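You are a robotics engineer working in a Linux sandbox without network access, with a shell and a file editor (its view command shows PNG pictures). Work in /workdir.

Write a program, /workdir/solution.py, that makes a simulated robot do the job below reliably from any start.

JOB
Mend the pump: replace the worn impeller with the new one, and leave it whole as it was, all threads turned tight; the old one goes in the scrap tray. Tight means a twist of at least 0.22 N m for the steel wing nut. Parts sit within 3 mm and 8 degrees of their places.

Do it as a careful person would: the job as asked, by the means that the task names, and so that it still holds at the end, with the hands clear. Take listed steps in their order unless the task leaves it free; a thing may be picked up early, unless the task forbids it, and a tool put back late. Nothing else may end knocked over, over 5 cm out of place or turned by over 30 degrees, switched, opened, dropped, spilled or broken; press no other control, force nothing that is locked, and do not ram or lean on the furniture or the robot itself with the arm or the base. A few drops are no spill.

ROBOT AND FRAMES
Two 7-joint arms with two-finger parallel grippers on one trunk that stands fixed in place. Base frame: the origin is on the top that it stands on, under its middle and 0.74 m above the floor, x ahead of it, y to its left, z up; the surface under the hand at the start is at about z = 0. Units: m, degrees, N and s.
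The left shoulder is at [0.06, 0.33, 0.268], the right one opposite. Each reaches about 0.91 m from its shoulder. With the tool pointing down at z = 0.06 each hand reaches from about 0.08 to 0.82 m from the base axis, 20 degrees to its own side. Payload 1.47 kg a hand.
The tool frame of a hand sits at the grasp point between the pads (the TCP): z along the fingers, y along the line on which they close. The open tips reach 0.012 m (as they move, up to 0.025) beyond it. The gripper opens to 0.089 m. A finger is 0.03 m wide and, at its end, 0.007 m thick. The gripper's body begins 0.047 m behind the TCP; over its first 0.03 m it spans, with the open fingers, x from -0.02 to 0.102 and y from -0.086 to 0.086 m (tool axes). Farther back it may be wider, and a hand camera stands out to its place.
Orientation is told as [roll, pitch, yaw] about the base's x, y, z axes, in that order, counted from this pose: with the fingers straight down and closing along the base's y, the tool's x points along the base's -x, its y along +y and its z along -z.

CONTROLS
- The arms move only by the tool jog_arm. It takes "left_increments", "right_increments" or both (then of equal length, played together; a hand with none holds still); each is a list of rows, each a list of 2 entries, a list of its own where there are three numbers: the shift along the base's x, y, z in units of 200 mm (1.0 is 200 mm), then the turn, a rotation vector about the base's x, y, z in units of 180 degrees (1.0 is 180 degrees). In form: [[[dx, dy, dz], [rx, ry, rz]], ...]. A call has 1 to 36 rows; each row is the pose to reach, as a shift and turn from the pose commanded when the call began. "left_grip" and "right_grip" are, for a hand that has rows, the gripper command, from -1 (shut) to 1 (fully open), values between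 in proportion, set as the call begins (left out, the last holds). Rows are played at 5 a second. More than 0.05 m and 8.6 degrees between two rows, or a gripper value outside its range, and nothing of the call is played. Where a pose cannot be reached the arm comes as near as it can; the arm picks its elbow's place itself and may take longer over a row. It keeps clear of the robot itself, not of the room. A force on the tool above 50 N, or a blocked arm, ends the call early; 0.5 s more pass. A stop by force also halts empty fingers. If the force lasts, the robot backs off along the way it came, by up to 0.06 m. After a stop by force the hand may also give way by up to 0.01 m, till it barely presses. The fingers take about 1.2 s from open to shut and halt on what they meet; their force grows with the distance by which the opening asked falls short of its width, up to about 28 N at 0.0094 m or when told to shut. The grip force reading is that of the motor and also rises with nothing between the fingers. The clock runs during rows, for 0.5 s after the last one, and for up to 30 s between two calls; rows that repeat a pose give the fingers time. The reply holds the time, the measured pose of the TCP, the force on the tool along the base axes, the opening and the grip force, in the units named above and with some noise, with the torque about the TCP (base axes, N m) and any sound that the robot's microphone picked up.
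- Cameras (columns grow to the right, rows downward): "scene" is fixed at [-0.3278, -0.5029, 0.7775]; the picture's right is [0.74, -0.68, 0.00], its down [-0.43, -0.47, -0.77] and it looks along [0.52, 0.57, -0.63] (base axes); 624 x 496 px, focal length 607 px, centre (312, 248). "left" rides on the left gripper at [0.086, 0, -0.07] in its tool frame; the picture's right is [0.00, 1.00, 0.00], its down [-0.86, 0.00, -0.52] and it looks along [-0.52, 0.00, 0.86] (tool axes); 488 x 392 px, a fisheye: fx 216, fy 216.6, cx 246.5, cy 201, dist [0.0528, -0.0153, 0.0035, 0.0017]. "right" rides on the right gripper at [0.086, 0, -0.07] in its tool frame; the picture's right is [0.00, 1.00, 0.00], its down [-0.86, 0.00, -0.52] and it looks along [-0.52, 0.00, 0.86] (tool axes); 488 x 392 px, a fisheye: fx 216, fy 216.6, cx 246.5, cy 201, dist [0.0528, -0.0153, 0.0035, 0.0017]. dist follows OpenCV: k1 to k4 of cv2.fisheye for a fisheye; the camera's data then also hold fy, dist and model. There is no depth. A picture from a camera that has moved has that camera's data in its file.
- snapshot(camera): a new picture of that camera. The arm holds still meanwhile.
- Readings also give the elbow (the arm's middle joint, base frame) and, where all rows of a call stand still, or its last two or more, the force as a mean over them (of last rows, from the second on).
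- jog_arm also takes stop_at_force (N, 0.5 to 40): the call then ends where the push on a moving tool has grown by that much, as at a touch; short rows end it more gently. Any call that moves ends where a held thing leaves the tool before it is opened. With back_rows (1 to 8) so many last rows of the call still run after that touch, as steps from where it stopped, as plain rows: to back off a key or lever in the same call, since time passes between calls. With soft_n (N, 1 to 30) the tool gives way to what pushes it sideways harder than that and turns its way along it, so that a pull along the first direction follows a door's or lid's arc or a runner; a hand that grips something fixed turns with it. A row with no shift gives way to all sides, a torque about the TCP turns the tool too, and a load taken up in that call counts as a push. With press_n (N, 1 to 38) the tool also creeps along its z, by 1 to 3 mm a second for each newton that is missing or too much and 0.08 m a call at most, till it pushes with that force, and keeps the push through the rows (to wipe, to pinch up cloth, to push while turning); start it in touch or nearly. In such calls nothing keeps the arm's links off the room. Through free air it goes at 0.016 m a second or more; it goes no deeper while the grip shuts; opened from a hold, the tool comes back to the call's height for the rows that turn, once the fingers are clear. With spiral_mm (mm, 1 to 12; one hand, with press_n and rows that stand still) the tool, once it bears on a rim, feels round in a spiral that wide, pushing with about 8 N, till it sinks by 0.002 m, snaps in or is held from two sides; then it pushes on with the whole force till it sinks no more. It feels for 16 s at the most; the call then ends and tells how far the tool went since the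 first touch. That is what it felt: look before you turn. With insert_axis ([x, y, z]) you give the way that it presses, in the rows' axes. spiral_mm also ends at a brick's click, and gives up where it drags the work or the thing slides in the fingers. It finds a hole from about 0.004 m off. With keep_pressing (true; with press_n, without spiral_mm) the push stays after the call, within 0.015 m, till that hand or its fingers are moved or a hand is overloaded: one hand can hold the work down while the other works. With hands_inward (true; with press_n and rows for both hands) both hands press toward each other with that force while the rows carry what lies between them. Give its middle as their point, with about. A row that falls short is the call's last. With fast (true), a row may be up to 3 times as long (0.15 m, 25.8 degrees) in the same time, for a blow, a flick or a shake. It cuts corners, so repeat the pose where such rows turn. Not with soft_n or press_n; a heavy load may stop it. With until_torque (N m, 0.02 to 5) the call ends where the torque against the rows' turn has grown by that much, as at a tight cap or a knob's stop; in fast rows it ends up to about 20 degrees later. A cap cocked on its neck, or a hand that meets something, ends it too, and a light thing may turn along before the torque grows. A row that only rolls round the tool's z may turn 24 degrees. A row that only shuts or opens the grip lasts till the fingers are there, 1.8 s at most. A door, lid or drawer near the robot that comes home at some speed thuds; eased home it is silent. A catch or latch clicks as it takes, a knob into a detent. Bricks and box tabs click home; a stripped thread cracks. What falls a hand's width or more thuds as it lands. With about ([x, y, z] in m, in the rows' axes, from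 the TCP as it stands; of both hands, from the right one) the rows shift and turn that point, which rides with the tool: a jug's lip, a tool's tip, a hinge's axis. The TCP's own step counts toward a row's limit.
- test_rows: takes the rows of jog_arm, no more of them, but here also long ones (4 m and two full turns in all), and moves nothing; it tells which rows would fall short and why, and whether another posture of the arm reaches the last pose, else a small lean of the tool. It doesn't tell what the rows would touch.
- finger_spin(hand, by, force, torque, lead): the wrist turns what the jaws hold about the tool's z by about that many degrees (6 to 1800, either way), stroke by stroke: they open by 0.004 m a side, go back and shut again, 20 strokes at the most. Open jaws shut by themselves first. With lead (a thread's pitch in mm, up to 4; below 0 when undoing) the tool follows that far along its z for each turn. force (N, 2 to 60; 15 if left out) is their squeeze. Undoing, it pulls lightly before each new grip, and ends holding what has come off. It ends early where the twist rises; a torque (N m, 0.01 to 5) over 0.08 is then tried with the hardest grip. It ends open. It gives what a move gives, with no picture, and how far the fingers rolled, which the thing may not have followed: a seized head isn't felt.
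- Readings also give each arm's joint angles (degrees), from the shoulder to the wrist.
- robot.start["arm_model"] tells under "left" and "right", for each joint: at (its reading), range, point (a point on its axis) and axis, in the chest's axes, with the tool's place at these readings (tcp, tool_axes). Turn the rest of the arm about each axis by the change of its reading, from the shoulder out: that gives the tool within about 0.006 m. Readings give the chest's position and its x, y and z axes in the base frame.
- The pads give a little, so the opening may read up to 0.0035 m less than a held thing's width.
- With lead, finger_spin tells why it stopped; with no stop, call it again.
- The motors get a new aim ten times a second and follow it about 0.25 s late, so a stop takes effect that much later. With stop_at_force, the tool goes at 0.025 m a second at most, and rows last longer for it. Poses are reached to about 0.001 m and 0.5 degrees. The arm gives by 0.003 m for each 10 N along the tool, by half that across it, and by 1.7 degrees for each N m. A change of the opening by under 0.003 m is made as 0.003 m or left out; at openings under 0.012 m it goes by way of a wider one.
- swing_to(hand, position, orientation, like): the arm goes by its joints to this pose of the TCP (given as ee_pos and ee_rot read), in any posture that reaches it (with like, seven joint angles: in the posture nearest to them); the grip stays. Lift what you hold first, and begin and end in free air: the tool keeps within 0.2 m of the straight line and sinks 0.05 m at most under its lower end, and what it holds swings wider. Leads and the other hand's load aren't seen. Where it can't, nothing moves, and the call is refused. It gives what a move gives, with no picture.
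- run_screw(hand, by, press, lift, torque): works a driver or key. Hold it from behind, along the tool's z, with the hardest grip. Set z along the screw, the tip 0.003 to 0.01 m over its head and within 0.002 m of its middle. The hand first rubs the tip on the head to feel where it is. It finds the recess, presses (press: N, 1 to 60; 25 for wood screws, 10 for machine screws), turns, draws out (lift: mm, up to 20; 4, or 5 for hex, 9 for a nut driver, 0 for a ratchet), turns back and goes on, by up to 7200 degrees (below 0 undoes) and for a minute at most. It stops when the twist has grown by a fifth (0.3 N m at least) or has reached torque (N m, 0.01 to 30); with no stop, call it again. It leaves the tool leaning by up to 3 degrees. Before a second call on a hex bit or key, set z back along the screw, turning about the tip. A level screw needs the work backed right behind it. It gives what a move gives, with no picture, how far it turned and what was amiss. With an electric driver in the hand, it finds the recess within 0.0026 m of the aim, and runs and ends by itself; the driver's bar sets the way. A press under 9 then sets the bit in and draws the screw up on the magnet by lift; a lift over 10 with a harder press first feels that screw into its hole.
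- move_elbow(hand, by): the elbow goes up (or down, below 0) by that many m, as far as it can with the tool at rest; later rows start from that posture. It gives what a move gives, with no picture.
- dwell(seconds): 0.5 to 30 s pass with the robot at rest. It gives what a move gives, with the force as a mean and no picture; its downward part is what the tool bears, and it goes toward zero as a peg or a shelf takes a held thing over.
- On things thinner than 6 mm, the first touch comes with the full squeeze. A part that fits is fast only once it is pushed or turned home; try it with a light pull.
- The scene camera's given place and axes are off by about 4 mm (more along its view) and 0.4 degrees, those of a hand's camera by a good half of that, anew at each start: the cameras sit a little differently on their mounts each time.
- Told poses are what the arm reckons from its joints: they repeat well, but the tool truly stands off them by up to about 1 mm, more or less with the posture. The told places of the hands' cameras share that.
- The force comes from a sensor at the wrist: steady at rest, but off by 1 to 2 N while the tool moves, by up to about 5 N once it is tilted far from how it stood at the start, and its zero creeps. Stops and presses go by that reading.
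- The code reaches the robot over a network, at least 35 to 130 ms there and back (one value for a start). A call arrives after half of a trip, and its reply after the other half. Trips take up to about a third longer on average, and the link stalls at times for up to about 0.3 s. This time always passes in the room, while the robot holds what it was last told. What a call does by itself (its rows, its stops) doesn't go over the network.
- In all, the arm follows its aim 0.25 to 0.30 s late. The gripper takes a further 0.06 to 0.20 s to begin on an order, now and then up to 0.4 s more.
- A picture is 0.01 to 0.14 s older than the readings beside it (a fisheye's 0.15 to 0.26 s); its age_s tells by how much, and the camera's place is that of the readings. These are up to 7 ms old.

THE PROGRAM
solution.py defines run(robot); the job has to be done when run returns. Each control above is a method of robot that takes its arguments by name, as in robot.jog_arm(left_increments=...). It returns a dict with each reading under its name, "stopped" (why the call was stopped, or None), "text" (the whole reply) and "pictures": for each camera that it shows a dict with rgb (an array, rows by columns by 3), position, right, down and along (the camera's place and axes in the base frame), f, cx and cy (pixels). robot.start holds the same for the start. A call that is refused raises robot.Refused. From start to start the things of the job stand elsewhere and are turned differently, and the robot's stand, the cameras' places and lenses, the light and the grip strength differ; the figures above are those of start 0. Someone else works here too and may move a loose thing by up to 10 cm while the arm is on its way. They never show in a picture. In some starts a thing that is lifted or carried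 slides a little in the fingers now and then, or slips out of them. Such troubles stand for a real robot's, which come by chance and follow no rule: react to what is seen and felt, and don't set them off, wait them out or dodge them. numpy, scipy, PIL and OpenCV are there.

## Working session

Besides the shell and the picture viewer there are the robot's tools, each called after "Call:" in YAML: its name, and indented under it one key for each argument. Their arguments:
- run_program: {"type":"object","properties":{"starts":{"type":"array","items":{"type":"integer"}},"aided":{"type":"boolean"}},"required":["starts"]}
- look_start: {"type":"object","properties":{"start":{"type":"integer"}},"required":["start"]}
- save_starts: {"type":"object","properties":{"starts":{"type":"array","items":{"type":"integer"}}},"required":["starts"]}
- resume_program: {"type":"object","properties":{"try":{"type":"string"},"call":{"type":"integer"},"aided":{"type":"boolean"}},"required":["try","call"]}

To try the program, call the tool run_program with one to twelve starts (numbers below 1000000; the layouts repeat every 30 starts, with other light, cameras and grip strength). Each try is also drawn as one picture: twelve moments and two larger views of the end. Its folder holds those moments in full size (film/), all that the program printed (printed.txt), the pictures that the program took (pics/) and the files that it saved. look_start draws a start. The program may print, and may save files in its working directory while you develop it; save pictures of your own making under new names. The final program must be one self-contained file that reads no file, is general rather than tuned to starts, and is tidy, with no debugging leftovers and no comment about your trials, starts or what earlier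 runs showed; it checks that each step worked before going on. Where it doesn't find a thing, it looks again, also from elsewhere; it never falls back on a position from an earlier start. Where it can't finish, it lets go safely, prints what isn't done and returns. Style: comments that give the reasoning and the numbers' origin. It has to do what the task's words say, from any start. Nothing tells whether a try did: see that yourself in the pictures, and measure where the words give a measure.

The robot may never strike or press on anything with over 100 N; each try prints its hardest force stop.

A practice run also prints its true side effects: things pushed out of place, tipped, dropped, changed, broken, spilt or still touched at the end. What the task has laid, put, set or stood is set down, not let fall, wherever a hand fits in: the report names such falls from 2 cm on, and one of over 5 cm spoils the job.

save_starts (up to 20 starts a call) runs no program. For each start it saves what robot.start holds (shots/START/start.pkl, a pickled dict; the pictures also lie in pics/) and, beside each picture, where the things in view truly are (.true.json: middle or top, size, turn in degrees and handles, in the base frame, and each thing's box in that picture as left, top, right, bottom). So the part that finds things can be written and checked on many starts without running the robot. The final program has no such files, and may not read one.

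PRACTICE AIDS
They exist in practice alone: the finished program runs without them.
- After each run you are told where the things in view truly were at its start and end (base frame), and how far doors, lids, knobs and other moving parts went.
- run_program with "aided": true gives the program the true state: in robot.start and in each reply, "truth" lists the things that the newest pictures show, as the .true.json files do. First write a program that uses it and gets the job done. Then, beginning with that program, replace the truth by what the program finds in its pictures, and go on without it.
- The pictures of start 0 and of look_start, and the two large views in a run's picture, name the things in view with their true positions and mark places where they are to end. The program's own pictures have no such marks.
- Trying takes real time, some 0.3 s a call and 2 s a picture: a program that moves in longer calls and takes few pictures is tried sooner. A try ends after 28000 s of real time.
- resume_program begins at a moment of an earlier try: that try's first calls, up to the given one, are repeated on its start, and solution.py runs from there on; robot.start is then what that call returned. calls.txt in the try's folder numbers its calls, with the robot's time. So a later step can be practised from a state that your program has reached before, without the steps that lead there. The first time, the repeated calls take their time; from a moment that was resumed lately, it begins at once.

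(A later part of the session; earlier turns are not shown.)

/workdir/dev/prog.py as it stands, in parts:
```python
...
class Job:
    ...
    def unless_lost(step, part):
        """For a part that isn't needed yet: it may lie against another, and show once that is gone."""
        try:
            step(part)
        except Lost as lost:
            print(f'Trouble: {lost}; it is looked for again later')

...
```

Call:
run_program:
  starts: [60,61,65,67,69,72,74,75]
  aided: true

```text
start 60: the program ran to its end; ended at 1815 s after 1208 calls; force stops 0; side effects: su worn was dropped, not set down; picture: runs/050_start60/film.png
truly, at the start (base frame, m): pump gasket middle [0.175, 0.05, 0.101], turned -90.0 degrees; new impeller middle [0.053, -0.136, 0.013], turned 57.0 degrees; pump housing middle [0.184, 0.042, 0.129], turned -90.0 degrees; pump strainer middle [0.175, 0.05, 0.164], turned -90.0 degrees; steel wing nut middle [0.237, 0.05, 0.177], turned -90.0 degrees; steel wing nut middle [0.144, 0.104, 0.177], turned -90.0 degrees; steel wing nut middle [0.144, -0.004, 0.177], turned -90.0 degrees; scrap tray top [0.225, -0.113, 0.004], turned 84.0 degrees; pump leaflet middle [0.463, 0.07, 0.133], turned -92.0 degrees; scrap tray middle [0.225, -0.113, 0.014], turned -96.0 degrees; pump motor middle [0.175, 0.05, 0.088], turned -90.0 degrees
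truly, at the end (base frame, m): pump gasket middle [0.175, 0.051, 0.102], turned -91.0 degrees; shaft seal middle [0.175, 0.051, 0.109], turned -90.0 degrees; new impeller middle [0.053, -0.136, 0.013], turned 57.0 degrees; pump housing middle [0.353, -0.259, 0.026], turned -177.0 degrees; wear ring middle [0.489, -0.35, 0.007], turned -88.0 degrees; pump strainer middle [0.269, 0.188, 0.025], turned 170.0 degrees; steel wing nut middle [0.381, -0.399, 0.01], turned -168.0 degrees; steel wing nut middle [0.509, -0.258, 0.01], turned -158.0 degrees; steel wing nut middle [0.349, -0.024, 0.01], turned 91.0 degrees; worn impeller middle [0.215, -0.128, 0.024], turned -73.0 degrees; scrap tray top [0.225, -0.114, 0.004], turned 84.0 degrees; slide box middle [0.28, -0.46, 0.01], turned -94.0 degrees; scrap tray middle [0.225, -0.114, 0.014], turned -96.0 degrees
truly, parts that move: green mailer left lid wing turns from 90 (shut) to 0 (open) degrees: 0 at the start, 0 to 0 on the way, 0 at the end; green mailer left back ear turns from 90 (shut) to 0 (open) degrees: 0 at the start, 0 to 0 on the way, 0 at the end; green mailer left inner wall turns from 90 (shut) to 0 (open) degrees: -0 at the start, -0 to -0 on the way, -0 at the end; green mailer tuck flap turns from 90 (shut) to 0 (open) degrees: -0 at the start, -0 to -0 on the way, -0 at the end; green mailer left wall top turns from 90 (shut) to 0 (open) degrees: -0 at the start, -0 to -0 on the way, -0 at the end; green mailer lid turns from 90 (shut) to 0 (open) degrees: -0 at the start, -0 to -0 on the way, -0 at the end; green mailer back wall turns from 90 (shut) to 0 (open) degrees: -0 at the start, -0 to -0 on the way, -0 at the end; green mailer left outer wall turns from 90 (shut) to 0 (open) degrees: -0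 at the start, -0 to -0 on the way, -0 at the end

start 61: the program ran to its end; ended at 1304 s after 848 calls; force stops 0; side effects: none; picture: runs/050_start61/film.png
truly, at the start (base frame, m): pump gasket middle [0.175, 0.05, 0.101], turned -90.0 degrees; new impeller middle [0.112, -0.127, 0.013], turned 46.0 degrees; pump housing middle [0.184, 0.042, 0.129], turned -90.0 degrees; pump strainer middle [0.175, 0.05, 0.164], turned -90.0 degrees; steel wing nut middle [0.237, 0.05, 0.177], turned -90.0 degrees; steel wing nut middle [0.144, 0.104, 0.177], turned -90.0 degrees; steel wing nut middle [0.144, -0.004, 0.177], turned -90.0 degrees; scrap tray top [0.245, -0.156, 0.004], turned 86.0 degrees; pump leaflet middle [0.416, 0.165, 0.133], turned -98.0 degrees
truly, at the end (base frame, m): pump gasket middle [0.179, 0.044, 0.105], turned -92.0 degrees; new impeller middle [0.112, -0.127, 0.013], turned 46.0 degrees; pump housing middle [0.429, -0.209, 0.026], turned -99.0 degrees; wear ring middle [0.302, -0.319, 0.007], turned -111.0 degrees; pump strainer middle [0.277, 0.288, 0.026], turned 53.0 degrees; impeller cap middle [0.201, 0.038, 0.124], turned -22.0 degrees; steel wing nut middle [0.39, -0.35, 0.01], turned -143.0 degrees; steel wing nut middle [0.47, -0.339, 0.01], turned -163.0 degrees; steel wing nut middle [0.371, -0.43, 0.01], turned -152.0 degrees; worn impeller middle [0.175, 0.051, 0.125], turned -86.0 degrees; scrap tray top [0.245, -0.156, 0.004], turned 86.0 degrees; slide box middle [0.28, -0.46, 0.01], turned -94.0 degrees; scrap tray middle [0.245, -0.156, 0.014], turned -94.0 degrees
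truly, parts that move: green mailer left lid wing turns from 90 (shut) to 0 (open) degrees: 0 at the start, 0 to 0 on the way, 0 at the end; green mailer left back ear turns from 90 (shut) to 0 (open) degrees: 0 at the start, 0 to 0 on the way, 0 at the end; green mailer left inner wall turns from 90 (shut) to 0 (open) degrees: -0 at the start, -0 to -0 on the way, -0 at the end; green mailer left wall top turns from 90 (shut) to 0 (open) degrees: -0 at the start, -0 to -0 on the way, -0 at the end; green mailer tuck flap turns from 90 (shut) to 0 (open) degrees: -0 at the start, -0 to -0 on the way, -0 at the end; green mailer left outer wall turns from 90 (shut) to 0 (open) degrees: -0 at the start, -0 to -0 on the way, -0 at the end; green mailer lid turns from 90 (shut) to 0 (open) degrees: -0 at the start, -0 to -0 on the way, -0 at the end

start 65: the program ran to its end; ended at 2429 s after 1607 calls; force stops 0; side effects: none; picture: runs/050_start65/film.png
truly, at the start (base frame, m): pump gasket middle [0.175, 0.05, 0.101], turned -90.0 degrees; new impeller middle [0.09, -0.13, 0.013], turned -16.0 degrees; pump housing middle [0.184, 0.042, 0.129], turned -90.0 degrees; pump strainer middle [0.175, 0.05, 0.164], turned -90.0 degrees; steel wing nut middle [0.237, 0.05, 0.177], turned -90.0 degrees; steel wing nut middle [0.144, 0.104, 0.177], turned -90.0 degrees; steel wing nut middle [0.144, -0.004, 0.177], turned -90.0 degrees; scrap tray top [0.296, -0.148, 0.004], turned -76.0 degrees; pump leaflet middle [0.424, 0.188, 0.133], turned -104.0 degrees; pump motor middle [0.175, 0.05, 0.088], turned -90.0 degrees
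truly, at the end (base frame, m): pump gasket middle [0.145, 0.108, 0.087], turned 21.0 degrees; shaft seal middle [0.176, 0.05, 0.109], turned -85.0 degrees; new impeller middle [0.09, -0.13, 0.013], turned -16.0 degrees; pump housing middle [0.206, 0.218, 0.026], turned -154.0 degrees; wear ring middle [0.449, -0.15, 0.007], turned 169.0 degrees; pump strainer middle [0.279, -0.078, 0.027], turned 169.0 degrees; impeller cap middle [0.214, -0.172, 0.006], turned 66.0 degrees; steel wing nut middle [0.391, -0.269, 0.01], turned -157.0 degrees; steel wing nut middle [0.47, -0.29, 0.01], turned -159.0 degrees; steel wing nut middle [0.148, -0.014, 0.007], turned 109.0 degrees; worn impeller middle [0.164, 0.094, 0.13], turned 94.0 degrees; scrap tray top [0.301, -0.164, 0.004], turned -79.0 degrees; slide box middle [0.28, -0.46, 0.01], turned -94.0 degrees; scrap tray middle [0.301, -0.164, 0.014], turned 101.0 degrees; pump leaflet middle [0.427, 0.188, 0.133], turned -103.0 degrees
truly, parts that move: green mailer left lid wing turns from 90 (shut) to 0 (open) degrees: 0 at the start, 0 to 0 on the way, 0 at the end; green mailer left inner wall turns from 90 (shut) to 0 (open) degrees: -0 at the start, -0 to -0 on the way, -0 at the end; green mailer left back ear turns from 90 (shut) to 0 (open) degrees: 0 at the start, 0 to 0 on the way, 0 at the end; green mailer left wall top turns from 90 (shut) to 0 (open) degrees: -0 at the start, -0 to -0 on the way, -0 at the end; green mailer left outer wall turns from 90 (shut) to 0 (open) degrees: -0 at the start, -0 to -0 on the way, -0 at the end; green mailer tuck flap turns from 90 (shut) to 0 (open) degrees: -0 at the start, -0 to -0 on the way, -0 at the end; green mailer lid turns from 90 (shut) to 0 (open) degrees: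 -0 at the start, -0 to -0 on the way, -0 at the end

start 67: the program ran to its end; ended at 1061 s after 690 calls; force stops 0; side effects: none; picture: runs/050_start67/film.png
truly, at the start (base frame, m): pump gasket middle [0.175, 0.05, 0.101], turned -90.0 degrees; new impeller middle [0.14, -0.128, 0.013], turned -86.0 degrees; pump housing middle [0.184, 0.042, 0.129], turned -90.0 degrees; pump strainer middle [0.175, 0.05, 0.164], turned -90.0 degrees; steel wing nut middle [0.237, 0.05, 0.177], turned -90.0 degrees; steel wing nut middle [0.144, 0.104, 0.177], turned -90.0 degrees; steel wing nut middle [0.144, -0.004, 0.177], turned -90.0 degrees; scrap tray top [0.344, -0.168, 0.004], turned 127.0 degrees; pump leaflet middle [0.429, 0.17, 0.133], turned -83.0 degrees; pump motor middle [0.175, 0.05, 0.088], turned -90.0 degrees; scrap tray middle [0.344, -0.168, 0.014], turned -53.0 degrees
truly, at the end (base frame, m): pump gasket middle [0.165, 0.054, 0.102], turned -100.0 degrees; new impeller middle [0.14, -0.128, 0.013], turned -86.0 degrees; pump housing middle [0.172, 0.045, 0.129], turned -100.0 degrees; wear ring middle [0.165, 0.054, 0.155], turned -103.0 degrees; pump strainer middle [0.242, 0.033, 0.132], turned 19.0 degrees; impeller cap middle [0.165, 0.054, 0.145], turned -100.0 degrees; steel wing nut middle [0.3, -0.3, 0.01], turned -159.0 degrees; steel wing nut middle [0.23, -0.1, 0.01], turned -136.0 degrees; steel wing nut middle [0.479, -0.16, 0.01], turned -162.0 degrees; scrap tray top [0.344, -0.168, 0.004], turned 127.0 degrees; scrap tray middle [0.344, -0.168, 0.014], turned -53.0 degrees; slide box middle [0.28, -0.46, 0.01], turned -94.0 degrees
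truly, parts that move: green mailer left inner wall turns from 90 (shut) to 0 (open) degrees: -0 at the start, -0 to -0 on the way, -0 at the end; green mailer left lid wing turns from 90 (shut) to 0 (open) degrees: 0 at the start, 0 to 0 on the way, 0 at the end; green mailer left wall top turns from 90 (shut) to 0 (open) degrees: -0 at the start, -0 to -0 on the way, -0 at the end; green mailer left back ear turns from 90 (shut) to 0 (open) degrees: 0 at the start, 0 to 0 on the way, 0 at the end; green mailer left outer wall turns from 90 (shut) to 0 (open) degrees: -0 at the start, -0 to -0 on the way, -0 at the end

start 69: the program ran to its end; ended at 2083 s after 1436 calls; force stops 0; side effects: none; picture: runs/050_start69/film.png
truly, at the start (base frame, m): pump gasket middle [0.175, 0.0, 0.101], turned -90.0 degrees; new impeller middle [0.035, -0.194, 0.013], turned 74.0 degrees; pump housing middle [0.184, -0.008, 0.129], turned -90.0 degrees; pump strainer middle [0.175, 0.0, 0.164], turned -90.0 degrees; steel wing nut middle [0.237, 0.0, 0.177], turned -90.0 degrees; steel wing nut middle [0.144, 0.054, 0.177], turned -90.0 degrees; steel wing nut middle [0.144, -0.054, 0.177], turned -90.0 degrees; scrap tray top [0.251, -0.216, 0.004], turned 178.0 degrees; pump leaflet middle [0.431, 0.14, 0.133], turned -73.0 degrees; pump motor middle [0.175, 0.0, 0.088], turned -90.0 degrees; slide box middle [0.28, -0.51, 0.01], turned -94.0 degrees
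truly, at the end (base frame, m): pump gasket middle [0.176, 0.001, 0.102], turned -102.0 degrees; shaft seal middle [0.175, 0.001, 0.109], turned -89.0 degrees; new impeller middle [0.035, -0.194, 0.013], turned 74.0 degrees; pump housing middle [0.437, -0.202, 0.026], turned -152.0 degrees; wear ring middle [0.32, -0.361, 0.007], turned -82.0 degrees; pump strainer middle [0.21, 0.21, 0.025], turned 150.0 degrees; impeller cap middle [0.102, -0.037, 0.006], turned 59.0 degrees; steel wing nut middle [0.42, -0.34, 0.01], turned -146.0 degrees; steel wing nut middle [0.31, -0.1, 0.01], turned -95.0 degrees; steel wing nut middle [0.129, -0.29, 0.007], turned 29.0 degrees; worn impeller middle [0.25, -0.223, 0.017], turned -15.0 degrees; scrap tray top [0.251, -0.219, 0.004], turned 180.0 degrees; scrap tray middle [0.251, -0.219, 0.014], turned 0.0 degrees; slide box middle [0.28, -0.51, 0.01], turned -94.0 degrees
truly, parts that move: green mailer left lid wing turns from 90 (shut) to 0 (open) degrees: 0 at the start, 0 to 0 on the way, 0 at the end; green mailer left inner wall turns from 90 (shut) to 0 (open) degrees: -0 at the start, -0 to -0 on the way, -0 at the end; green mailer left wall top turns from 90 (shut) to 0 (open) degrees: -0 at the start, -0 to -0 on the way, -0 at the end; green mailer tuck flap turns from 90 (shut) to 0 (open) degrees: -0 at the start, -0 to -0 on the way, -0 at the end; green mailer left outer wall turns from 90 (shut) to 0 (open) degrees: -0 at the start, -0 to -0 on the way, -0 at the end; green mailer left back ear turns from 90 (shut) to 0 (open) degrees: 0 at the start, 0 to 0 on the way, 0 at the end; green mailer left front ear turns from 90 (shut) to 0 (open) degrees: -0 at the start, -0 to -0 on the way, -0 at the end

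start 72: the program ran to its end; ended at 715 s after 617 calls; force stops 0; side effects: none; picture: runs/050_start72/film.png
truly, at the start (base frame, m): pump gasket middle [0.175, 0.05, 0.101], turned -90.0 degrees; new impeller middle [0.062, -0.186, 0.013], turned -139.0 degrees; pump housing middle [0.184, 0.042, 0.129], turned -90.0 degrees; pump strainer middle [0.175, 0.05, 0.164], turned -90.0 degrees; steel wing nut middle [0.237, 0.05, 0.177], turned -90.0 degrees; steel wing nut middle [0.144, 0.104, 0.177], turned -90.0 degrees; steel wing nut middle [0.144, -0.004, 0.177], turned -90.0 degrees; scrap tray top [0.216, -0.182, 0.004], turned 99.0 degrees; pump leaflet middle [0.476, -0.014, 0.133], turned -89.0 degrees; pump motor middle [0.175, 0.05, 0.088], turned -90.0 degrees
truly, at the end (base frame, m): pump gasket middle [0.175, 0.051, 0.102], turned -90.0 degrees; new impeller middle [0.062, -0.186, 0.013], turned -139.0 degrees; pump housing middle [0.184, 0.042, 0.129], turned -90.0 degrees; pump strainer middle [0.175, 0.05, 0.164], turned -90.0 degrees; steel wing nut middle [0.29, -0.072, 0.01], turned -108.0 degrees; steel wing nut middle [0.43, -0.421, 0.01], turned -117.0 degrees; steel wing nut middle [0.247, -0.092, 0.007], turned 59.0 degrees; scrap tray top [0.216, -0.181, 0.004], turned 99.0 degrees; pump motor middle [0.175, 0.051, 0.088], turned -90.0 degrees; pump leaflet middle [0.476, -0.014, 0.133], turned -89.0 degrees; scrap tray middle [0.216, -0.181, 0.014], turned -81.0 degrees
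truly, parts that move: green mailer left lid wing turns from 90 (shut) to 0 (open) degrees: 0 at the start, 0 to 0 on the way, 0 at the end; green mailer tuck flap turns from 90 (shut) to 0 (open) degrees: -0 at the start, -0 to -0 on the way, -0 at the end; green mailer left back ear turns from 90 (shut) to 0 (open) degrees: 0 at the start, 0 to 0 on the way, 0 at the end; green mailer lid turns from 90 (shut) to 0 (open) degrees: -0 at the start, -0 to -0 on the way, -0 at the end; green mailer left inner wall turns from 90 (shut) to 0 (open) degrees: -0 at the start, -0 to -0 on the way, -0 at the end

start 74: the program ran to its end; ended at 1556 s after 925 calls; force stops 0; side effects: none; picture: runs/050_start74/film.png
truly, at the start (base frame, m): pump gasket middle [0.175, 0.1, 0.101], turned -90.0 degrees; new impeller middle [0.05, -0.149, 0.013], turned -1.0 degrees; pump housing middle [0.184, 0.092, 0.129], turned -90.0 degrees; pump strainer middle [0.175, 0.1, 0.164], turned -90.0 degrees; steel wing nut middle [0.237, 0.1, 0.177], turned -90.0 degrees; steel wing nut middle [0.144, 0.154, 0.177], turned -90.0 degrees; steel wing nut middle [0.144, 0.046, 0.177], turned -90.0 degrees; scrap tray top [0.183, -0.075, 0.004], turned 72.0 degrees; pump leaflet middle [0.47, 0.088, 0.133], turned -76.0 degrees; pump motor middle [0.175, 0.1, 0.088], turned -90.0 degrees; scrap tray middle [0.183, -0.075, 0.014], turned -108.0 degrees
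truly, at the end (base frame, m): pump gasket middle [0.176, 0.101, 0.102], turned -90.0 degrees; new impeller middle [0.05, -0.149, 0.013], turned -1.0 degrees; pump housing middle [0.134, 0.032, 0.122], turned -151.0 degrees; wear ring middle [0.49, -0.251, 0.007], turned -104.0 degrees; pump strainer middle [0.22, 0.259, 0.025], turned -106.0 degrees; impeller cap middle [0.175, 0.101, 0.145], turned -90.0 degrees; steel wing nut middle [0.31, -0.05, 0.01], turned -127.0 degrees; steel wing nut middle [0.42, -0.319, 0.01], turned -148.0 degrees; steel wing nut middle [0.338, -0.471, 0.01], turned 35.0 degrees; worn impeller middle [0.175, 0.101, 0.125], turned -78.0 degrees; scrap tray top [0.184, -0.075, 0.004], turned 72.0 degrees; slide box middle [0.28, -0.41, 0.01], turned -94.0 degrees; mailer leaflet middle [0.534, -0.66, 0.133], turned -90.0 degrees; green mailer left lid wing middle [0.274, -0.564, 0.002], turned to 0.0 degrees (shut 90.0, open 0.0)
truly, parts that move: green mailer left lid wing turns from 90 (shut) to 0 (open) degrees: 0 at the start, 0 to 0 on the way, 0 at the end; green mailer left back ear turns from 90 (shut) to 0 (open) degrees: 0 at the start, 0 to 0 on the way, 0 at the end; green mailer tuck flap turns from 90 (shut) to 0 (open) degrees: -0 at the start, -0 to -0 on the way, -0 at the end; green mailer left inner wall turns from 90 (shut) to 0 (open) degrees: -0 at the start, -0 to -0 on the way, -0 at the end; green mailer lid turns from 90 (shut) to 0 (open) degrees: -0 at the start, -0 to -0 on the way, -0 at the end; green mailer left wall top turns from 90 (shut) to 0 (open) degrees: -0 at the start, -0 to -0 on the way, -0 at the end; green mailer left outer wall turns from 90 (shut) to 0 (open) degrees: -0 at the start,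 -0 to -0 on the way, -0 at the end

start 75: the program ran to its end; ended at 1473 s after 976 calls; force stops 0; side effects: none; picture: runs/050_start75/film.png
truly, at the start (base frame, m): pump gasket middle [0.175, 0.05, 0.101], turned -90.0 degrees; new impeller middle [0.108, -0.153, 0.013], turned -16.0 degrees; pump housing middle [0.184, 0.042, 0.129], turned -90.0 degrees; pump strainer middle [0.175, 0.05, 0.164], turned -90.0 degrees; steel wing nut middle [0.237, 0.05, 0.177], turned -90.0 degrees; steel wing nut middle [0.144, 0.104, 0.177], turned -90.0 degrees; steel wing nut middle [0.144, -0.004, 0.177], turned -90.0 degrees; scrap tray top [0.276, -0.145, 0.004], turned 55.0 degrees; pump leaflet middle [0.451, 0.199, 0.133], turned -95.0 degrees; scrap tray middle [0.276, -0.145, 0.014], turned -125.0 degrees; pump motor middle [0.175, 0.05, 0.088], turned -90.0 degrees; slide box middle [0.28, -0.46, 0.01], turned -94.0 degrees
truly, at the end (base frame, m): pump gasket middle [0.238, 0.221, 0.002], turned -158.0 degrees; new impeller middle [0.108, -0.153, 0.013], turned -16.0 degrees; pump housing middle [0.234, 0.21, 0.029], turned -158.0 degrees; wear ring middle [0.301, -0.309, 0.007], turned 58.0 degrees; pump strainer middle [0.431, -0.218, 0.025], turned -82.0 degrees; impeller cap middle [0.158, -0.006, 0.109], turned -16.0 degrees; steel wing nut middle [0.392, -0.349, 0.01], turned -126.0 degrees; steel wing nut middle [0.471, -0.349, 0.01], turned -163.0 degrees; steel wing nut middle [0.371, -0.429, 0.01], turned -151.0 degrees; worn impeller middle [0.175, 0.051, 0.125], turned -74.0 degrees; scrap tray top [0.276, -0.145, 0.004], turned 55.0 degrees; slide box middle [0.28, -0.46, 0.01], turned -94.0 degrees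; scrap tray middle [0.276, -0.145, 0.014], turned -125.0 degrees; pump leaflet middle [0.451, 0.199, 0.133], turned -95.0 degrees
truly, parts that move: green mailer left lid wing turns from 90 (shut) to 0 (open) degrees: 0 at the start, 0 to 0 on the way, 0 at the end; green mailer left back ear turns from 90 (shut) to 0 (open) degrees: 0 at the start, 0 to 0 on the way, 0 at the end; green mailer left inner wall turns from 90 (shut) to 0 (open) degrees: -0 at the start, -0 to -0 on the way, -0 at the end; green mailer left wall top turns from 90 (shut) to 0 (open) degrees: -0 at the start, -0 to -0 on the way, -0 at the end; green mailer tuck flap turns from 90 (shut) to 0 (open) degrees: -0 at the start, -0 to -0 on the way, -0 at the end; green mailer left outer wall turns from 90 (shut) to 0 (open) degrees: -0 at the start, -0 to -0 on the way, -0 at the end; green mailer lid turns from 90 (shut) to 0 (open) degrees: -0 at the start, -0 to -0 on the way, -0 at the end
```

```bash
cd /workdir; for s in 60 61 65 67; do echo == $s; grep -v -e staged -e 'was dropped' runs/050_start$s/drops.txt | sed 's/np.float64//g; s/array//g; s/  */ /g; s/Trouble: //' | cut -c1-170; done
```

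```text
== 60
263 DROP third wing nut ([-0.029, -0.058], (0.285)) -> ([0.174, -0.075], 'r 0.190', 'z', [0.0, 0.02], 'tilt', 0)
336 the third wing nut is not to be found
394 the third wing nut is not to be found
455 the third wing nut is not to be found
517 the third wing nut is not to be found
519 FAILED ([0.174, -0.075], 'r 0.190', 'z', [0.0, 0.02], 'tilt', 0)
533 DROP strainer ([0.004, 0.006], (0.285)) -> ([0.004, 0.006], 'r 0.007', 'z', [0.151, 0.201], 'tilt', 0)
547 askew (([0.003, 0.007, 0.179]), ([0.01, 0.01, 1. ])) 1.38 ([0.004, 0.006], 'r 0.007', 'z', [0.151, 0.201], 'tilt', 0) 17s
597 RECOVERED ([0.095, 0.137], 'r 0.167', 'z', [0.0, 0.05], 'tilt', 0)
613 DROP strainer ('late', [-0.005, 0.01], 0.183) -> ([-0.005, 0.006], 'r 0.008', 'z', [0.139, 0.236], 'tilt', 15)
627 askew (([-0.005, 0.006, 0.19 ]), ([ 0.13, -0.21, 0.97])) 1.34 ([-0.005, 0.006], 'r 0.008', 'z', [0.139, 0.236], 'tilt', 15) 20s
677 RECOVERED ([0.094, 0.137], 'r 0.166', 'z', [0.0, 0.05], 'tilt', 0)
693 DROP wear ring ([0.003, -0.005], (0.285)) -> ([-0.001, 0.0], 'r 0.001', 'z', [0.148, 0.162], 'tilt', 0)
707 askew (([-0.001, 0.001, 0.162]), ([0.02, 0.02, 1. ])) 1.97 ([-0.001, 0.0], 'r 0.001', 'z', [0.148, 0.162], 'tilt', 0) 14s
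730 RECOVERED ([0.315, -0.401], 'r 0.510', 'z', [0.0, 0.014], 'tilt', 0)
743 DROP wear ring ('late', [0.002, 0.004], 0.203) -> ([0.0, -0.0], 'r 0.000', 'z', [0.148, 0.162], 'tilt', 0)
757 askew (([-0.001, -0. , 0.162]), ([0.02, 0.04, 1. ])) 1.97 ([0.0, -0.0], 'r 0.000', 'z', [0.148, 0.162], 'tilt', 0) 12s
782 RECOVERED ([0.314, -0.401], 'r 0.509', 'z', [0.0, 0.014], 'tilt', 0)
798 DROP housing ([-0.001, 0.0], (0.184)) -> ([0.01, -0.009], 'r 0.014', 'z', [0.103, 0.155], 'tilt', 0)
812 askew (([ 0. , -0. , 0.14]), ([0. , 0.01, 1. ])) 2.02 ([0.01, -0.009], 'r 0.014', 'z', [0.103, 0.155], 'tilt', 0) 23s
836 RECOVERED ([0.193, -0.309], 'r 0.365', 'z', [0.0, 0.052], 'tilt', 0)
852 DROP housing ('late', [-0.004, 0.009], 0.211) -> ([0.015, -0.002], 'r 0.015', 'z', [0.091, 0.226], 'tilt', 30)
866 askew (([0.012, 0.003, 0.175]), ([ 0.39, -0.3 , 0.87])) 1.37 ([0.015, -0.002], 'r 0.015', 'z', [0.091, 0.226], 'tilt', 30) 14s
918 RECOVERED ([0.178, -0.31], 'r 0.358', 'z', [0.0, 0.052], 'tilt', 0)
936 DROP impeller cap ([0.005, -0.015], (0.285)) -> ([0.01, -0.177], 'r 0.178', 'z', [0.004, 0.017], 'tilt', 180)
936 skipped
952 DROP worn impeller ([0.003, -0.011], (0.207)) -> ([0.04, -0.179], 'r 0.183', 'z', [0.001, 0.048], 'tilt', 12)
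966 askew (([-0.067, 0.07 , 0.146]), ([-0.67, 0. , 0.74])) 0.52 ([0.04, -0.179], 'r 0.183', 'z', [0.001, 0.048], 'tilt', 12) 9s
1018 the worn impeller is not to be found
1031 askew (([-0.066, 0.069, 0.147]), ([-0.67, 0.02, 0.74])) 0.49 ([0.04, -0.179], 'r 0.184', 'z', [0.001, 0.048], 'tilt', 12) 11s
1083 the worn impeller is not to be found
1096 askew (([-0.067, 0.069, 0.147]), ([-0.67, 0.01, 0.74])) 0.51 ([0.041, -0.179], 'r 0.184', 'z', [0.001, 0.048], 'tilt', 12) 10s
1143 the worn impeller is not to be found
1157 askew (([-0.068, 0.067, 0.145]), ([-0.67, -0.01, 0.74])) 0.52 ([0.04, -0.18], 'r 0.184', 'z', [0.001, 0.048], 'tilt', 12) 11s
1204 the worn impeller is not to be found
1206 FAILED ([0.04, -0.179], 'r 0.184', 'z', [0.001, 0.048], 'tilt', 12)
== 61
265 DROP third wing nut ([-0.025, -0.064], (0.285)) -> ([-0.026, -0.065], 'r 0.070', 'z', [0.167, 0.187], 'tilt', 0)
341 RECOVERED ([0.196, -0.48], 'r 0.519', 'z', [0.0, 0.02], 'tilt', 0)
358 DROP third wing nut ('late', [-0.029, -0.044], 0.201) -> ([-0.027, -0.043], 'r 0.051', 'z', [0.167, 0.187], 'tilt', 0)
431 RECOVERED ([0.197, -0.48], 'r 0.519', 'z', [0.0, 0.02], 'tilt', 0)
446 DROP strainer ([0.006, 0.02], (0.285)) -> ([0.103, 0.238], 'r 0.259', 'z', [-0.008, 0.061], 'tilt', 175)
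446 skipped
464 DROP wear ring ([0.005, -0.019], (0.285)) -> ([0.006, -0.019], 'r 0.019', 'z', [0.155, 0.169], 'tilt', 0)
478 askew (([ 0.005, -0.019, 0.17 ]), ([-0. , -0.01, 1. ])) 1.86 ([0.006, -0.019], 'r 0.019', 'z', [0.155, 0.169], 'tilt', 0) 17s
526 RECOVERED ([0.127, -0.37], 'r 0.392', 'z', [0.0, 0.014], 'tilt', 0)
539 DROP wear ring ('late', [0.0, 0.004], 0.203) -> ([0.001, -0.0], 'r 0.001', 'z', [0.148, 0.162], 'tilt', 0)
553 askew (([-0. , -0. , 0.162]), ([0.02, 0.03, 1. ])) 1.99 ([0.001, -0.0], 'r 0.001', 'z', [0.148, 0.162], 'tilt', 0) 11s
578 RECOVERED ([0.128, -0.369], 'r 0.391', 'z', [0.0, 0.014], 'tilt', 0)
593 DROP housing ([0.008, -0.009], (0.286)) -> ([0.013, -0.014], 'r 0.019', 'z', [0.171, 0.223], 'tilt', 0)
607 askew (([ 0.003, -0.005, 0.209]), ([0. , 0.01, 1. ])) 1.99 ([0.013, -0.014], 'r 0.019', 'z', [0.171, 0.223], 'tilt', 0) 21s
655 RECOVERED ([0.247, -0.263], 'r 0.361', 'z', [0.0, 0.052], 'tilt', 0)
680 DROP housing ('late', [0.011, 0.008], 0.203) -> ([0.013, -0.007], 'r 0.015', 'z', [0.101, 0.165], 'tilt', 4)
694 askew (([ 0.002, -0.001, 0.145]), ([ 0.04, -0.04, 1. ])) 2.03 ([0.013, -0.007], 'r 0.015', 'z', [0.101, 0.165], 'tilt', 4) 20s
746 RECOVERED ([0.255, -0.26], 'r 0.364', 'z', [0.0, 0.052], 'tilt', 0)
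764 DROP impeller cap ([0.01, -0.018], (0.285)) -> ([0.027, -0.014], 'r 0.030', 'z', [0.112, 0.135], 'tilt', 90)
778 askew (([ 0.026, -0.014, 0.126]), ([0.23, 0.54, 0.81])) 1.7 ([0.027, -0.014], 'r 0.030', 'z', [0.112, 0.135], 'tilt', 90) 9s
783 the hand did not get to [0.213 0.067 0.187]
797 askew (([ 0.026, -0.014, 0.126]), ([0.24, 0.48, 0.84])) 1.93 ([0.027, -0.014], 'r 0.030', 'z', [0.112, 0.135], 'tilt', 90) 7s
803 the hand did not get to the impeller cap
817 askew (([ 0.026, -0.014, 0.126]), ([0.18, 0.53, 0.83])) 1.91 ([0.027, -0.014], 'r 0.030', 'z', [0.112, 0.135], 'tilt', 90) 5s
824 the hand did not get to the impeller cap
839 askew (([ 0.026, -0.013, 0.126]), ([0.22, 0.52, 0.83])) 1.96 ([0.027, -0.013], 'r 0.030', 'z', [0.112, 0.135], 'tilt', 90) 9s
843 the hand did not get to [0.213 0.068 0.187]
845 FAILED ([0.027, -0.013], 'r 0.030', 'z', [0.113, 0.135], 'tilt', 90)
845 stuck impeller cap
== 65
270 DROP third wing nut ([-0.027, -0.058], (0.205)) -> ([-0.028, -0.065], 'r 0.070', 'z', [-0.005, 0.02], 'tilt', 90)
360 the third wing nut is not to be found
442 the third wing nut is not to be found
518 the third wing nut is not to be found
587 the third wing nut is not to be found
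589 FAILED ([-0.027, -0.065], 'r 0.071', 'z', [-0.005, 0.02], 'tilt', 90)
604 DROP strainer ([0.095, -0.068], (0.285)) -> ([0.103, -0.129], 'r 0.165', 'z', [-0.013, 0.067], 'tilt', 171)
604 skipped
620 DROP wear ring ([0.008, -0.008], (0.285)) -> ([0.008, -0.007], 'r 0.011', 'z', [0.155, 0.169], 'tilt', 0)
634 askew (([ 0.008, -0.007, 0.168]), ([0.02, 0.05, 1. ])) 1.84 ([0.008, -0.007], 'r 0.011', 'z', [0.155, 0.169], 'tilt', 0) 10s
693 the strainer is not to be found
706 askew (([ 0.274, -0.201, 0.013]), ([-0.02, -0.01, 1. ])) 2.16 ([0.273, -0.202], 'r 0.339', 'z', [0.0, 0.014], 'tilt', 0) 12s
745 the strainer is not to be found
759 askew (([ 0.273, -0.2 , 0.013]), ([-0.02, -0.02, 1. ])) 2.23 ([0.273, -0.201], 'r 0.339', 'z', [0.0, 0.014], 'tilt', 0) 10s
798 the strainer is not to be found
811 askew (([ 0.274, -0.2 , 0.013]), ([-0.02, 0. , 1. ])) 2.2 ([0.273, -0.201], 'r 0.339', 'z', [0.0, 0.014], 'tilt', 0) 8s
850 the strainer is not to be found
852 FAILED ([0.273, -0.201], 'r 0.339', 'z', [0.0, 0.014], 'tilt', 0)
869 DROP housing ([0.004, 0.021], (0.285)) -> ([0.016, 0.033], 'r 0.036', 'z', [0.1, 0.202], 'tilt', 25)
883 askew (([0.011, 0.04 , 0.165]), ([0.4 , 0.13, 0.91])) 1.97 ([0.016, 0.033], 'r 0.036', 'z', [0.1, 0.202], 'tilt', 25) 16s
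938 RECOVERED ([0.03, 0.167], 'r 0.169', 'z', [0.0, 0.052], 'tilt', 0)
950 DROP housing ('late', [-0.007, 0.003], 0.212) -> ([0.015, -0.001], 'r 0.015', 'z', [0.09, 0.229], 'tilt', 32)
964 askew (([0.013, 0.003, 0.176]), ([ 0.42, -0.29, 0.86])) 1.38 ([0.015, -0.001], 'r 0.015', 'z', [0.09, 0.229], 'tilt', 32) 16s
1036 RECOVERED ([0.03, 0.167], 'r 0.169', 'z', [0.0, 0.052], 'tilt', 0)
1054 DROP impeller cap ([0.024, -0.069], (0.285)) -> ([0.038, -0.223], 'r 0.226', 'z', [0.0, 0.013], 'tilt', 0)
1069 askew (([ 0.038, -0.189, 0.057]), ([0.61, 0.61, 0.51])) 0.39 ([0.038, -0.223], 'r 0.226', 'z', [0.0, 0.013], 'tilt', 0) 5s
1123 the strainer is not to be found
1136 askew (([ 0.039, -0.189, 0.063]), ([0.63, 0.48, 0.61])) 0.63 ([0.038, -0.223], 'r 0.226', 'z', [0.0, 0.013], 'tilt', 0) 6s
1191 the strainer is not to be found
1204 askew (([ 0.039, -0.189, 0.062]), ([0.61, 0.61, 0.51])) 0.6 ([0.038, -0.223], 'r 0.226', 'z', [0.0, 0.013], 'tilt', 0) 9s
1263 the strainer is not to be found
1277 askew (([ 0.04 , -0.187, 0.065]), ([0.63, 0.48, 0.61])) 0.78 ([0.038, -0.223], 'r 0.226', 'z', [0.0, 0.013], 'tilt', 0) 8s
1333 the strainer is not to be found
1335 FAILED ([0.038, -0.223], 'r 0.226', 'z', [0.0, 0.013], 'tilt', 0)
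1352 DROP worn impeller ([-0.001, -0.001], (0.186)) -> ([-0.012, 0.043], 'r 0.044', 'z', [0.087, 0.173], 'tilt', 129)
1367 askew (([-0.006, 0.031, 0.141]), ([ 0.32, -0.65, 0.69])) 0.68 ([-0.012, 0.043], 'r 0.044', 'z', [0.087, 0.173], 'tilt', 129) 15s
1415 the strainer is not to be found
1428 askew (([-0.006, 0.031, 0.142]), ([ 0.31, -0.65, 0.69])) 0.68 ([-0.012, 0.042], 'r 0.044', 'z', [0.087, 0.173], 'tilt', 129) 10s
1477 the strainer is not to be found
1491 askew (([-0.006, 0.031, 0.141]), ([ 0.31, -0.66, 0.69])) 0.72 ([-0.012, 0.043], 'r 0.044', 'z', [0.087, 0.173], 'tilt', 129) 10s
1540 the strainer is not to be found
1553 askew (([-0.006, 0.031, 0.141]), ([ 0.31, -0.66, 0.69])) 0.69 ([-0.012, 0.042], 'r 0.044', 'z', [0.087, 0.173], 'tilt', 129) 16s
1602 the strainer is not to be found
1605 FAILED ([-0.012, 0.043], 'r 0.044', 'z', [0.087, 0.173], 'tilt', 129)
1605 stuck worn impeller
== 67
265 DROP third wing nut ([-0.028, -0.056], (0.285)) -> ([-0.032, -0.054], 'r 0.062', 'z', [0.173, 0.192], 'tilt', 0)
297 the third wing nut slipped out of the fingers
379 RECOVERED ([0.314, -0.214], 'r 0.380', 'z', [0.0, 0.02], 'tilt', 0)
395 DROP third wing nut ('late', [-0.038, -0.037], 0.232) -> ([-0.041, -0.036], 'r 0.055', 'z', [0.167, 0.187], 'tilt', 0)
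475 RECOVERED ([0.313, -0.214], 'r 0.379', 'z', [0.0, 0.02], 'tilt', 0)
490 DROP strainer ([0.024, -0.03], (0.284)) -> ([0.077, -0.021], 'r 0.079', 'z', [0.042, 0.222], 'tilt', 72)
504 askew (([-0. , 0.001, 0.104]), ([0.04, 0.01, 1. ])) 0.73 ([0.077, -0.021], 'r 0.079', 'z', [0.042, 0.222], 'tilt', 72) 15s
539 the strainer is not to be found
553 askew (([-0. , 0.001, 0.102]), ([ 0.09, -0. , 1. ])) 0.71 ([0.076, -0.022], 'r 0.079', 'z', [0.042, 0.222], 'tilt', 72) 18s
588 the strainer is not to be found
602 askew (([-0.001, 0.001, 0.104]), ([0.04, 0.02, 1. ])) 0.74 ([0.076, -0.021], 'r 0.079', 'z', [0.042, 0.222], 'tilt', 72) 16s
637 the strainer is not to be found
651 askew (([-0. , 0.001, 0.104]), ([0.05, 0.02, 1. ])) 0.75 ([0.076, -0.021], 'r 0.079', 'z', [0.042, 0.222], 'tilt', 72) 16s
686 the strainer is not to be found
688 FAILED ([0.077, -0.021], 'r 0.080', 'z', [0.042, 0.222], 'tilt', 72)
688 stuck strainer
```

```bash
cd /workdir; for s in 69 72 74 75; do echo == $s; grep -v -e staged -e 'was dropped' runs/050_start$s/drops.txt | sed 's/np.float64//g; s/array//g; s/  */ /g; s/Trouble: //' | cut -c1-170; done
```

```text
== 69
274 DROP third wing nut ([-0.022, -0.06], (0.204)) -> ([-0.052, -0.286], 'r 0.291', 'z', [-0.008, 0.031], 'tilt', 59)
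344 the hand did not get to the third wing nut
374 the hand did not get to the third wing nut
402 the hand did not get to the third wing nut
431 the hand did not get to the third wing nut
433 FAILED ([-0.047, -0.29], 'r 0.294', 'z', [-0.005, 0.02], 'tilt', 90)
449 DROP strainer ([0.003, 0.019], (0.286)) -> ([0.013, 0.021], 'r 0.025', 'z', [0.146, 0.233], 'tilt', 14)
463 askew (([0.015, 0.021, 0.192]), ([ 0.22, -0.03, 0.97])) 1.41 ([0.013, 0.021], 'r 0.025', 'z', [0.146, 0.233], 'tilt', 14) 23s
496 the fingers shut to 0.0 m, not on the strainer
511 askew (([ 0.321, -0.224, 0.026]), ([-0.01, 0.03, 1. ])) 1.78 ([0.32, -0.224], 'r 0.391', 'z', [0.0, 0.05], 'tilt', 0) 17s
549 RECOVERED ([0.034, 0.209], 'r 0.212', 'z', [0.0, 0.05], 'tilt', 0)
565 DROP strainer ('late', [-0.005, 0.008], 0.223) -> ([-0.001, -0.001], 'r 0.001', 'z', [0.139, 0.189], 'tilt', 0)
579 askew (([ 0. , -0.001, 0.167]), ([0. , 0.01, 1. ])) 1.33 ([-0.001, -0.001], 'r 0.001', 'z', [0.139, 0.189], 'tilt', 0) 15s
602 RECOVERED ([0.034, 0.21], 'r 0.213', 'z', [0.0, 0.05], 'tilt', 0)
617 DROP wear ring ([0.001, -0.005], (0.205)) -> ([-0.001, 0.0], 'r 0.001', 'z', [0.148, 0.162], 'tilt', 0)
631 askew (([-0.001, 0. , 0.162]), ([0.01, 0.03, 1. ])) 1.95 ([-0.001, 0.0], 'r 0.001', 'z', [0.148, 0.162], 'tilt', 0) 13s
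658 RECOVERED ([0.144, -0.361], 'r 0.388', 'z', [0.0, 0.014], 'tilt', 0)
675 DROP wear ring ('late', [0.003, -0.001], 0.184) -> ([-0.002, 0.0], 'r 0.002', 'z', [0.148, 0.162], 'tilt', 0)
689 askew (([-0.001, 0. , 0.162]), ([0.01, 0.03, 1. ])) 1.96 ([-0.002, 0.0], 'r 0.002', 'z', [0.148, 0.162], 'tilt', 0) 10s
713 RECOVERED ([0.144, -0.362], 'r 0.389', 'z', [0.0, 0.014], 'tilt', 0)
726 DROP housing ([0.005, -0.003], (0.286)) -> ([0.008, -0.008], 'r 0.011', 'z', [0.103, 0.155], 'tilt', 0)
740 askew (([-0. , 0.001, 0.14 ]), ([0.01, 0.01, 1. ])) 2.01 ([0.008, -0.008], 'r 0.011', 'z', [0.103, 0.155], 'tilt', 0) 17s
763 RECOVERED ([0.273, -0.198], 'r 0.337', 'z', [0.003, 0.055], 'tilt', 0)
776 DROP housing ('late', [0.003, 0.001], 0.214) -> ([0.009, -0.012], 'r 0.015', 'z', [0.102, 0.16], 'tilt', 2)
790 askew (([ 0.004, -0.001, 0.142]), ([0.04, 0.02, 1. ])) 2.04 ([0.009, -0.012], 'r 0.015', 'z', [0.102, 0.16], 'tilt', 2) 21s
836 RECOVERED ([0.262, -0.203], 'r 0.331', 'z', [0.0, 0.052], 'tilt', 0)
852 DROP impeller cap ([0.007, -0.014], (0.205)) -> None
866 askew (([-0.104, -0.033, 0.225]), ([-0.64, 0.01, 0.77])) 0.7 None 5s
917 the impeller cap is not to be found
930 askew (([-0.104, -0.033, 0.224]), ([-0.63, -0. , 0.77])) 0.7 None 5s
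1005 the impeller cap is not to be found
1019 askew (([-0.112, -0.033, 0.217]), ([-0.64, 0.01, 0.77])) 0.87 None 10s
1090 the impeller cap is not to be found
1103 askew (([-0.111, -0.033, 0.219]), ([-0.64, -0. , 0.77])) 0.69 None 4s
1170 the impeller cap is not to be found
1172 FAILED ([-0.074, -0.038], 'r 0.083', 'z', [0.0, 0.013], 'tilt', 180)
1189 DROP worn impeller ([0.009, -0.024], (0.209)) -> ([0.009, -0.03], 'r 0.031', 'z', [0.098, 0.178], 'tilt', 43)
1203 askew (([ 0.008, -0.027, 0.133]), ([ 0.21, -0.59, 0.78])) 0.96 ([0.009, -0.03], 'r 0.031', 'z', [0.098, 0.178], 'tilt', 43) 10s
1261 the worn impeller slipped out of the fingers
1278 askew (([ 0.35 , -0.318, 0.007]), ([-0. , 0.03, 1. ])) 1.4 ([0.349, -0.318], 'r 0.472', 'z', [0.0, 0.026], 'tilt', 0) 14s
1334 RECOVERED ([0.077, -0.219], 'r 0.232', 'z', [0.004, 0.03], 'tilt', 0)
1349 DROP worn impeller ('late', [0.004, -0.007], 0.223) -> ([0.056, -0.118], 'r 0.130', 'z', [0.0, 0.026], 'tilt', 0)
1363 askew (([ 0.058, -0.122, 0.007]), ([-0.03, 0.22, 0.97])) 0.85 ([0.056, -0.118], 'r 0.130', 'z', [0.0, 0.026], 'tilt', 0) 13s
1434 RECOVERED ([0.075, -0.223], 'r 0.235', 'z', [0.004, 0.03], 'tilt', 0)
== 72
107 the first wing nut slipped out of the fingers
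307 DROP third wing nut ([-0.03, -0.056], (0.285)) -> ([0.071, -0.142], 'r 0.159', 'z', [-0.005, 0.02], 'tilt', 90)
392 the hand did not get to the third wing nut
588 the third wing nut is not to be found
589 the hand did not get to [0.135 0.216 0.27 ]
590 the hand did not get to [0.135 0.216 0.27 ]
591 x the hand did not get to [0.135 0.216 0.27 ]
592 FAILED ([0.071, -0.143], 'r 0.159', 'z', [-0.005, 0.02], 'tilt', 90)
602 x the strainer is not to be seen on the pump
611 the strainer is not to be seen on the pump
612 the hand did not get to [0.135 0.216 0.27 ]
613 the hand did not get to [0.135 0.216 0.27 ]
614 the hand did not get to [0.135 0.216 0.27 ]
615 the hand did not get to [0.135 0.216 0.27 ]
615 stuck strainer
== 74
260 DROP third wing nut ([-0.025, -0.067], (0.285)) -> ([-0.079, -0.149], 'r 0.168', 'z', [-0.005, 0.02], 'tilt', 90)
373 RECOVERED ([0.193, -0.481], 'r 0.518', 'z', [0.0, 0.02], 'tilt', 0)
380 x the fingers shut to 0.0 m, not on the third wing nut
400 DROP strainer ([0.005, 0.018], (0.285)) -> ([0.013, 0.023], 'r 0.027', 'z', [0.107, 0.254], 'tilt', 32)
414 askew (([0.014, 0.025, 0.184]), ([0.26, 0.46, 0.85])) 1.54 ([0.013, 0.023], 'r 0.027', 'z', [0.107, 0.254], 'tilt', 32) 20s
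459 RECOVERED ([0.043, 0.158], 'r 0.164', 'z', [0.0, 0.05], 'tilt', 0)
472 DROP strainer ('late', [0.004, -0.007], 0.198) -> ([0.003, -0.007], 'r 0.008', 'z', [0.151, 0.201], 'tilt', 0)
486 askew (([ 0.004, -0.007, 0.179]), ([0., 0., 1.])) 1.45 ([0.003, -0.007], 'r 0.008', 'z', [0.151, 0.201], 'tilt', 0) 17s
527 RECOVERED ([0.044, 0.158], 'r 0.164', 'z', [0.0, 0.05], 'tilt', 0)
542 DROP wear ring ([0.006, -0.008], (0.285)) -> ([-0.002, -0.0], 'r 0.002', 'z', [0.148, 0.162], 'tilt', 0)
556 askew (([-0.001, -0. , 0.162]), ([0.01, 0.01, 1. ])) 1.92 ([-0.002, -0.0], 'r 0.002', 'z', [0.148, 0.162], 'tilt', 0) 11s
582 RECOVERED ([0.314, -0.35], 'r 0.470', 'z', [0.0, 0.014], 'tilt', 0)
598 DROP wear ring ('late', [0.003, 0.001], 0.216) -> ([-0.002, -0.0], 'r 0.002', 'z', [0.148, 0.162], 'tilt', 0)
612 askew (([-0.002, 0. , 0.162]), ([0.02, 0.01, 1. ])) 1.96 ([-0.002, -0.0], 'r 0.002', 'z', [0.148, 0.162], 'tilt', 0) 10s
635 RECOVERED ([0.314, -0.352], 'r 0.472', 'z', [0.0, 0.014], 'tilt', 0)
653 DROP housing ([0.007, -0.015], (0.205)) -> ([-0.002, 0.007], 'r 0.007', 'z', [0.096, 0.263], 'tilt', 45)
667 askew (([-0.013, 0.02 , 0.18 ]), ([-0.35, 0.61, 0.71])) 1.48 ([-0.002, 0.007], 'r 0.007', 'z', [0.096, 0.263], 'tilt', 45) 15s
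712 RECOVERED ([0.165, -0.306], 'r 0.348', 'z', [0.0, 0.052], 'tilt', 0)
724 DROP housing ('late', [-0.007, -0.014], 0.208) -> ([-0.042, -0.069], 'r 0.081', 'z', [0.038, 0.207], 'tilt', 68)
738 askew (([0.004, 0.004, 0.111]), ([0.11, 0.11, 0.99])) 0.73 ([-0.042, -0.069], 'r 0.081', 'z', [0.038, 0.207], 'tilt', 68) 13s
773 the housing is not to be found
787 askew (([-0.051, -0.053, 0.15 ]), ([-0.52, -0.56, 0.64])) 0.51 ([-0.042, -0.069], 'r 0.081', 'z', [0.038, 0.207], 'tilt', 68) 17s
822 the housing is not to be found
836 askew (([-0.051, -0.053, 0.15 ]), ([-0.53, -0.56, 0.64])) 0.58 ([-0.042, -0.069], 'r 0.081', 'z', [0.038, 0.207], 'tilt', 68) 12s
871 the housing is not to be found
886 askew (([-0.05 , -0.054, 0.15 ]), ([-0.53, -0.55, 0.64])) 0.53 ([-0.042, -0.069], 'r 0.081', 'z', [0.038, 0.207], 'tilt', 68) 16s
921 the housing is not to be found
923 FAILED ([-0.042, -0.069], 'r 0.081', 'z', [0.038, 0.207], 'tilt', 68)
923 stuck housing
== 75
259 DROP third wing nut ([-0.025, -0.063], (0.284)) -> ([-0.025, -0.063], 'r 0.068', 'z', [0.167, 0.187], 'tilt', 0)
340 RECOVERED ([0.195, -0.478], 'r 0.516', 'z', [0.0, 0.02], 'tilt', 0)
357 DROP third wing nut ('late', [-0.029, -0.029], 0.23) -> ([-0.03, -0.029], 'r 0.042', 'z', [0.167, 0.187], 'tilt', 0)
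428 RECOVERED ([0.195, -0.478], 'r 0.517', 'z', [0.0, 0.02], 'tilt', 0)
446 DROP strainer ([0.008, -0.008], (0.285)) -> ([0.001, -0.006], 'r 0.007', 'z', [0.151, 0.201], 'tilt', 0)
460 askew (([ 0.002, -0.007, 0.179]), ([0.01, 0.01, 1. ])) 1.25 ([0.001, -0.006], 'r 0.007', 'z', [0.151, 0.201], 'tilt', 0) 24s
510 RECOVERED ([0.255, -0.268], 'r 0.370', 'z', [0.0, 0.05], 'tilt', 0)
524 DROP strainer ('late', [-0.004, -0.003], 0.233) -> ([-0.003, -0.005], 'r 0.006', 'z', [0.151, 0.201], 'tilt', 0)
538 askew (([-0.002, -0.005, 0.179]), ([0.01, 0.01, 1. ])) 1.22 ([-0.003, -0.005], 'r 0.006', 'z', [0.151, 0.201], 'tilt', 0) 21s
587 RECOVERED ([0.255, -0.268], 'r 0.370', 'z', [0.0, 0.05], 'tilt', 0)
602 DROP wear ring ([0.035, -0.109], (0.205)) -> ([0.005, -0.082], 'r 0.082', 'z', [0.0, 0.014], 'tilt', 0)
616 askew (([ 0.005, -0.083, 0.014]), ([ 0.09, -0.17, 0.98])) 0.97 ([0.005, -0.082], 'r 0.082', 'z', [0.0, 0.014], 'tilt', 0) 7s
677 RECOVERED ([0.125, -0.36], 'r 0.381', 'z', [0.0, 0.014], 'tilt', 0)
692 DROP wear ring ('late', [0.01, 0.004], 0.228) -> ([0.005, 0.002], 'r 0.006', 'z', [0.147, 0.176], 'tilt', 13)
706 askew (([ 0.004, -0. , 0.168]), ([-0.23, -0.1 , 0.97])) 1.86 ([0.005, 0.002], 'r 0.006', 'z', [0.147, 0.176], 'tilt', 13) 13s
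755 RECOVERED ([0.125, -0.359], 'r 0.380', 'z', [0.0, 0.014], 'tilt', 0)
766 DROP housing ([-0.0, -0.001], (0.144)) -> ([0.008, -0.008], 'r 0.011', 'z', [0.103, 0.155], 'tilt', 0)
780 askew (([-0.001, -0. , 0.14 ]), ([0.01, 0.01, 1. ])) 1.96 ([0.008, -0.008], 'r 0.011', 'z', [0.103, 0.155], 'tilt', 0) 19s
805 RECOVERED ([0.072, 0.163], 'r 0.178', 'z', [0.003, 0.055], 'tilt', 0)
819 DROP housing ('late', [-0.017, 0.003], 0.199) -> ([0.016, 0.001], 'r 0.016', 'z', [0.094, 0.235], 'tilt', 35)
833 askew (([0.015, 0.005, 0.181]), ([ 0.52, -0.26, 0.82])) 1.36 ([0.016, 0.001], 'r 0.016', 'z', [0.094, 0.235], 'tilt', 35) 18s
880 RECOVERED ([0.058, 0.16], 'r 0.171', 'z', [0.003, 0.055], 'tilt', 0)
893 DROP impeller cap ([0.01, -0.017], (0.285)) -> ([-0.018, -0.056], 'r 0.058', 'z', [0.098, 0.12], 'tilt', 90)
907 askew (([-0.017, -0.056, 0.112]), ([0.28, 0.37, 0.89])) 1.81 ([-0.018, -0.056], 'r 0.058', 'z', [0.098, 0.12], 'tilt', 90) 5s
912 the hand did not get to the impeller cap
925 askew (([-0.017, -0.056, 0.113]), ([0.25, 0.49, 0.83])) 1.67 ([-0.017, -0.056], 'r 0.058', 'z', [0.098, 0.12], 'tilt', 90) 5s
932 the hand did not get to the impeller cap
945 askew (([-0.017, -0.056, 0.112]), ([0.21, 0.5 , 0.84])) 1.72 ([-0.017, -0.056], 'r 0.058', 'z', [0.098, 0.12], 'tilt', 90) 5s
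950 the hand did not get to the impeller cap
963 askew (([-0.017, -0.056, 0.112]), ([0.25, 0.49, 0.84])) 1.64 ([-0.017, -0.056], 'r 0.058', 'z', [0.098, 0.12], 'tilt', 90) 6s
971 the hand did not get to the impeller cap
973 FAILED ([-0.018, -0.056], 'r 0.058', 'z', [0.098, 0.12], 'tilt', 90)
973 stuck impeller cap
```

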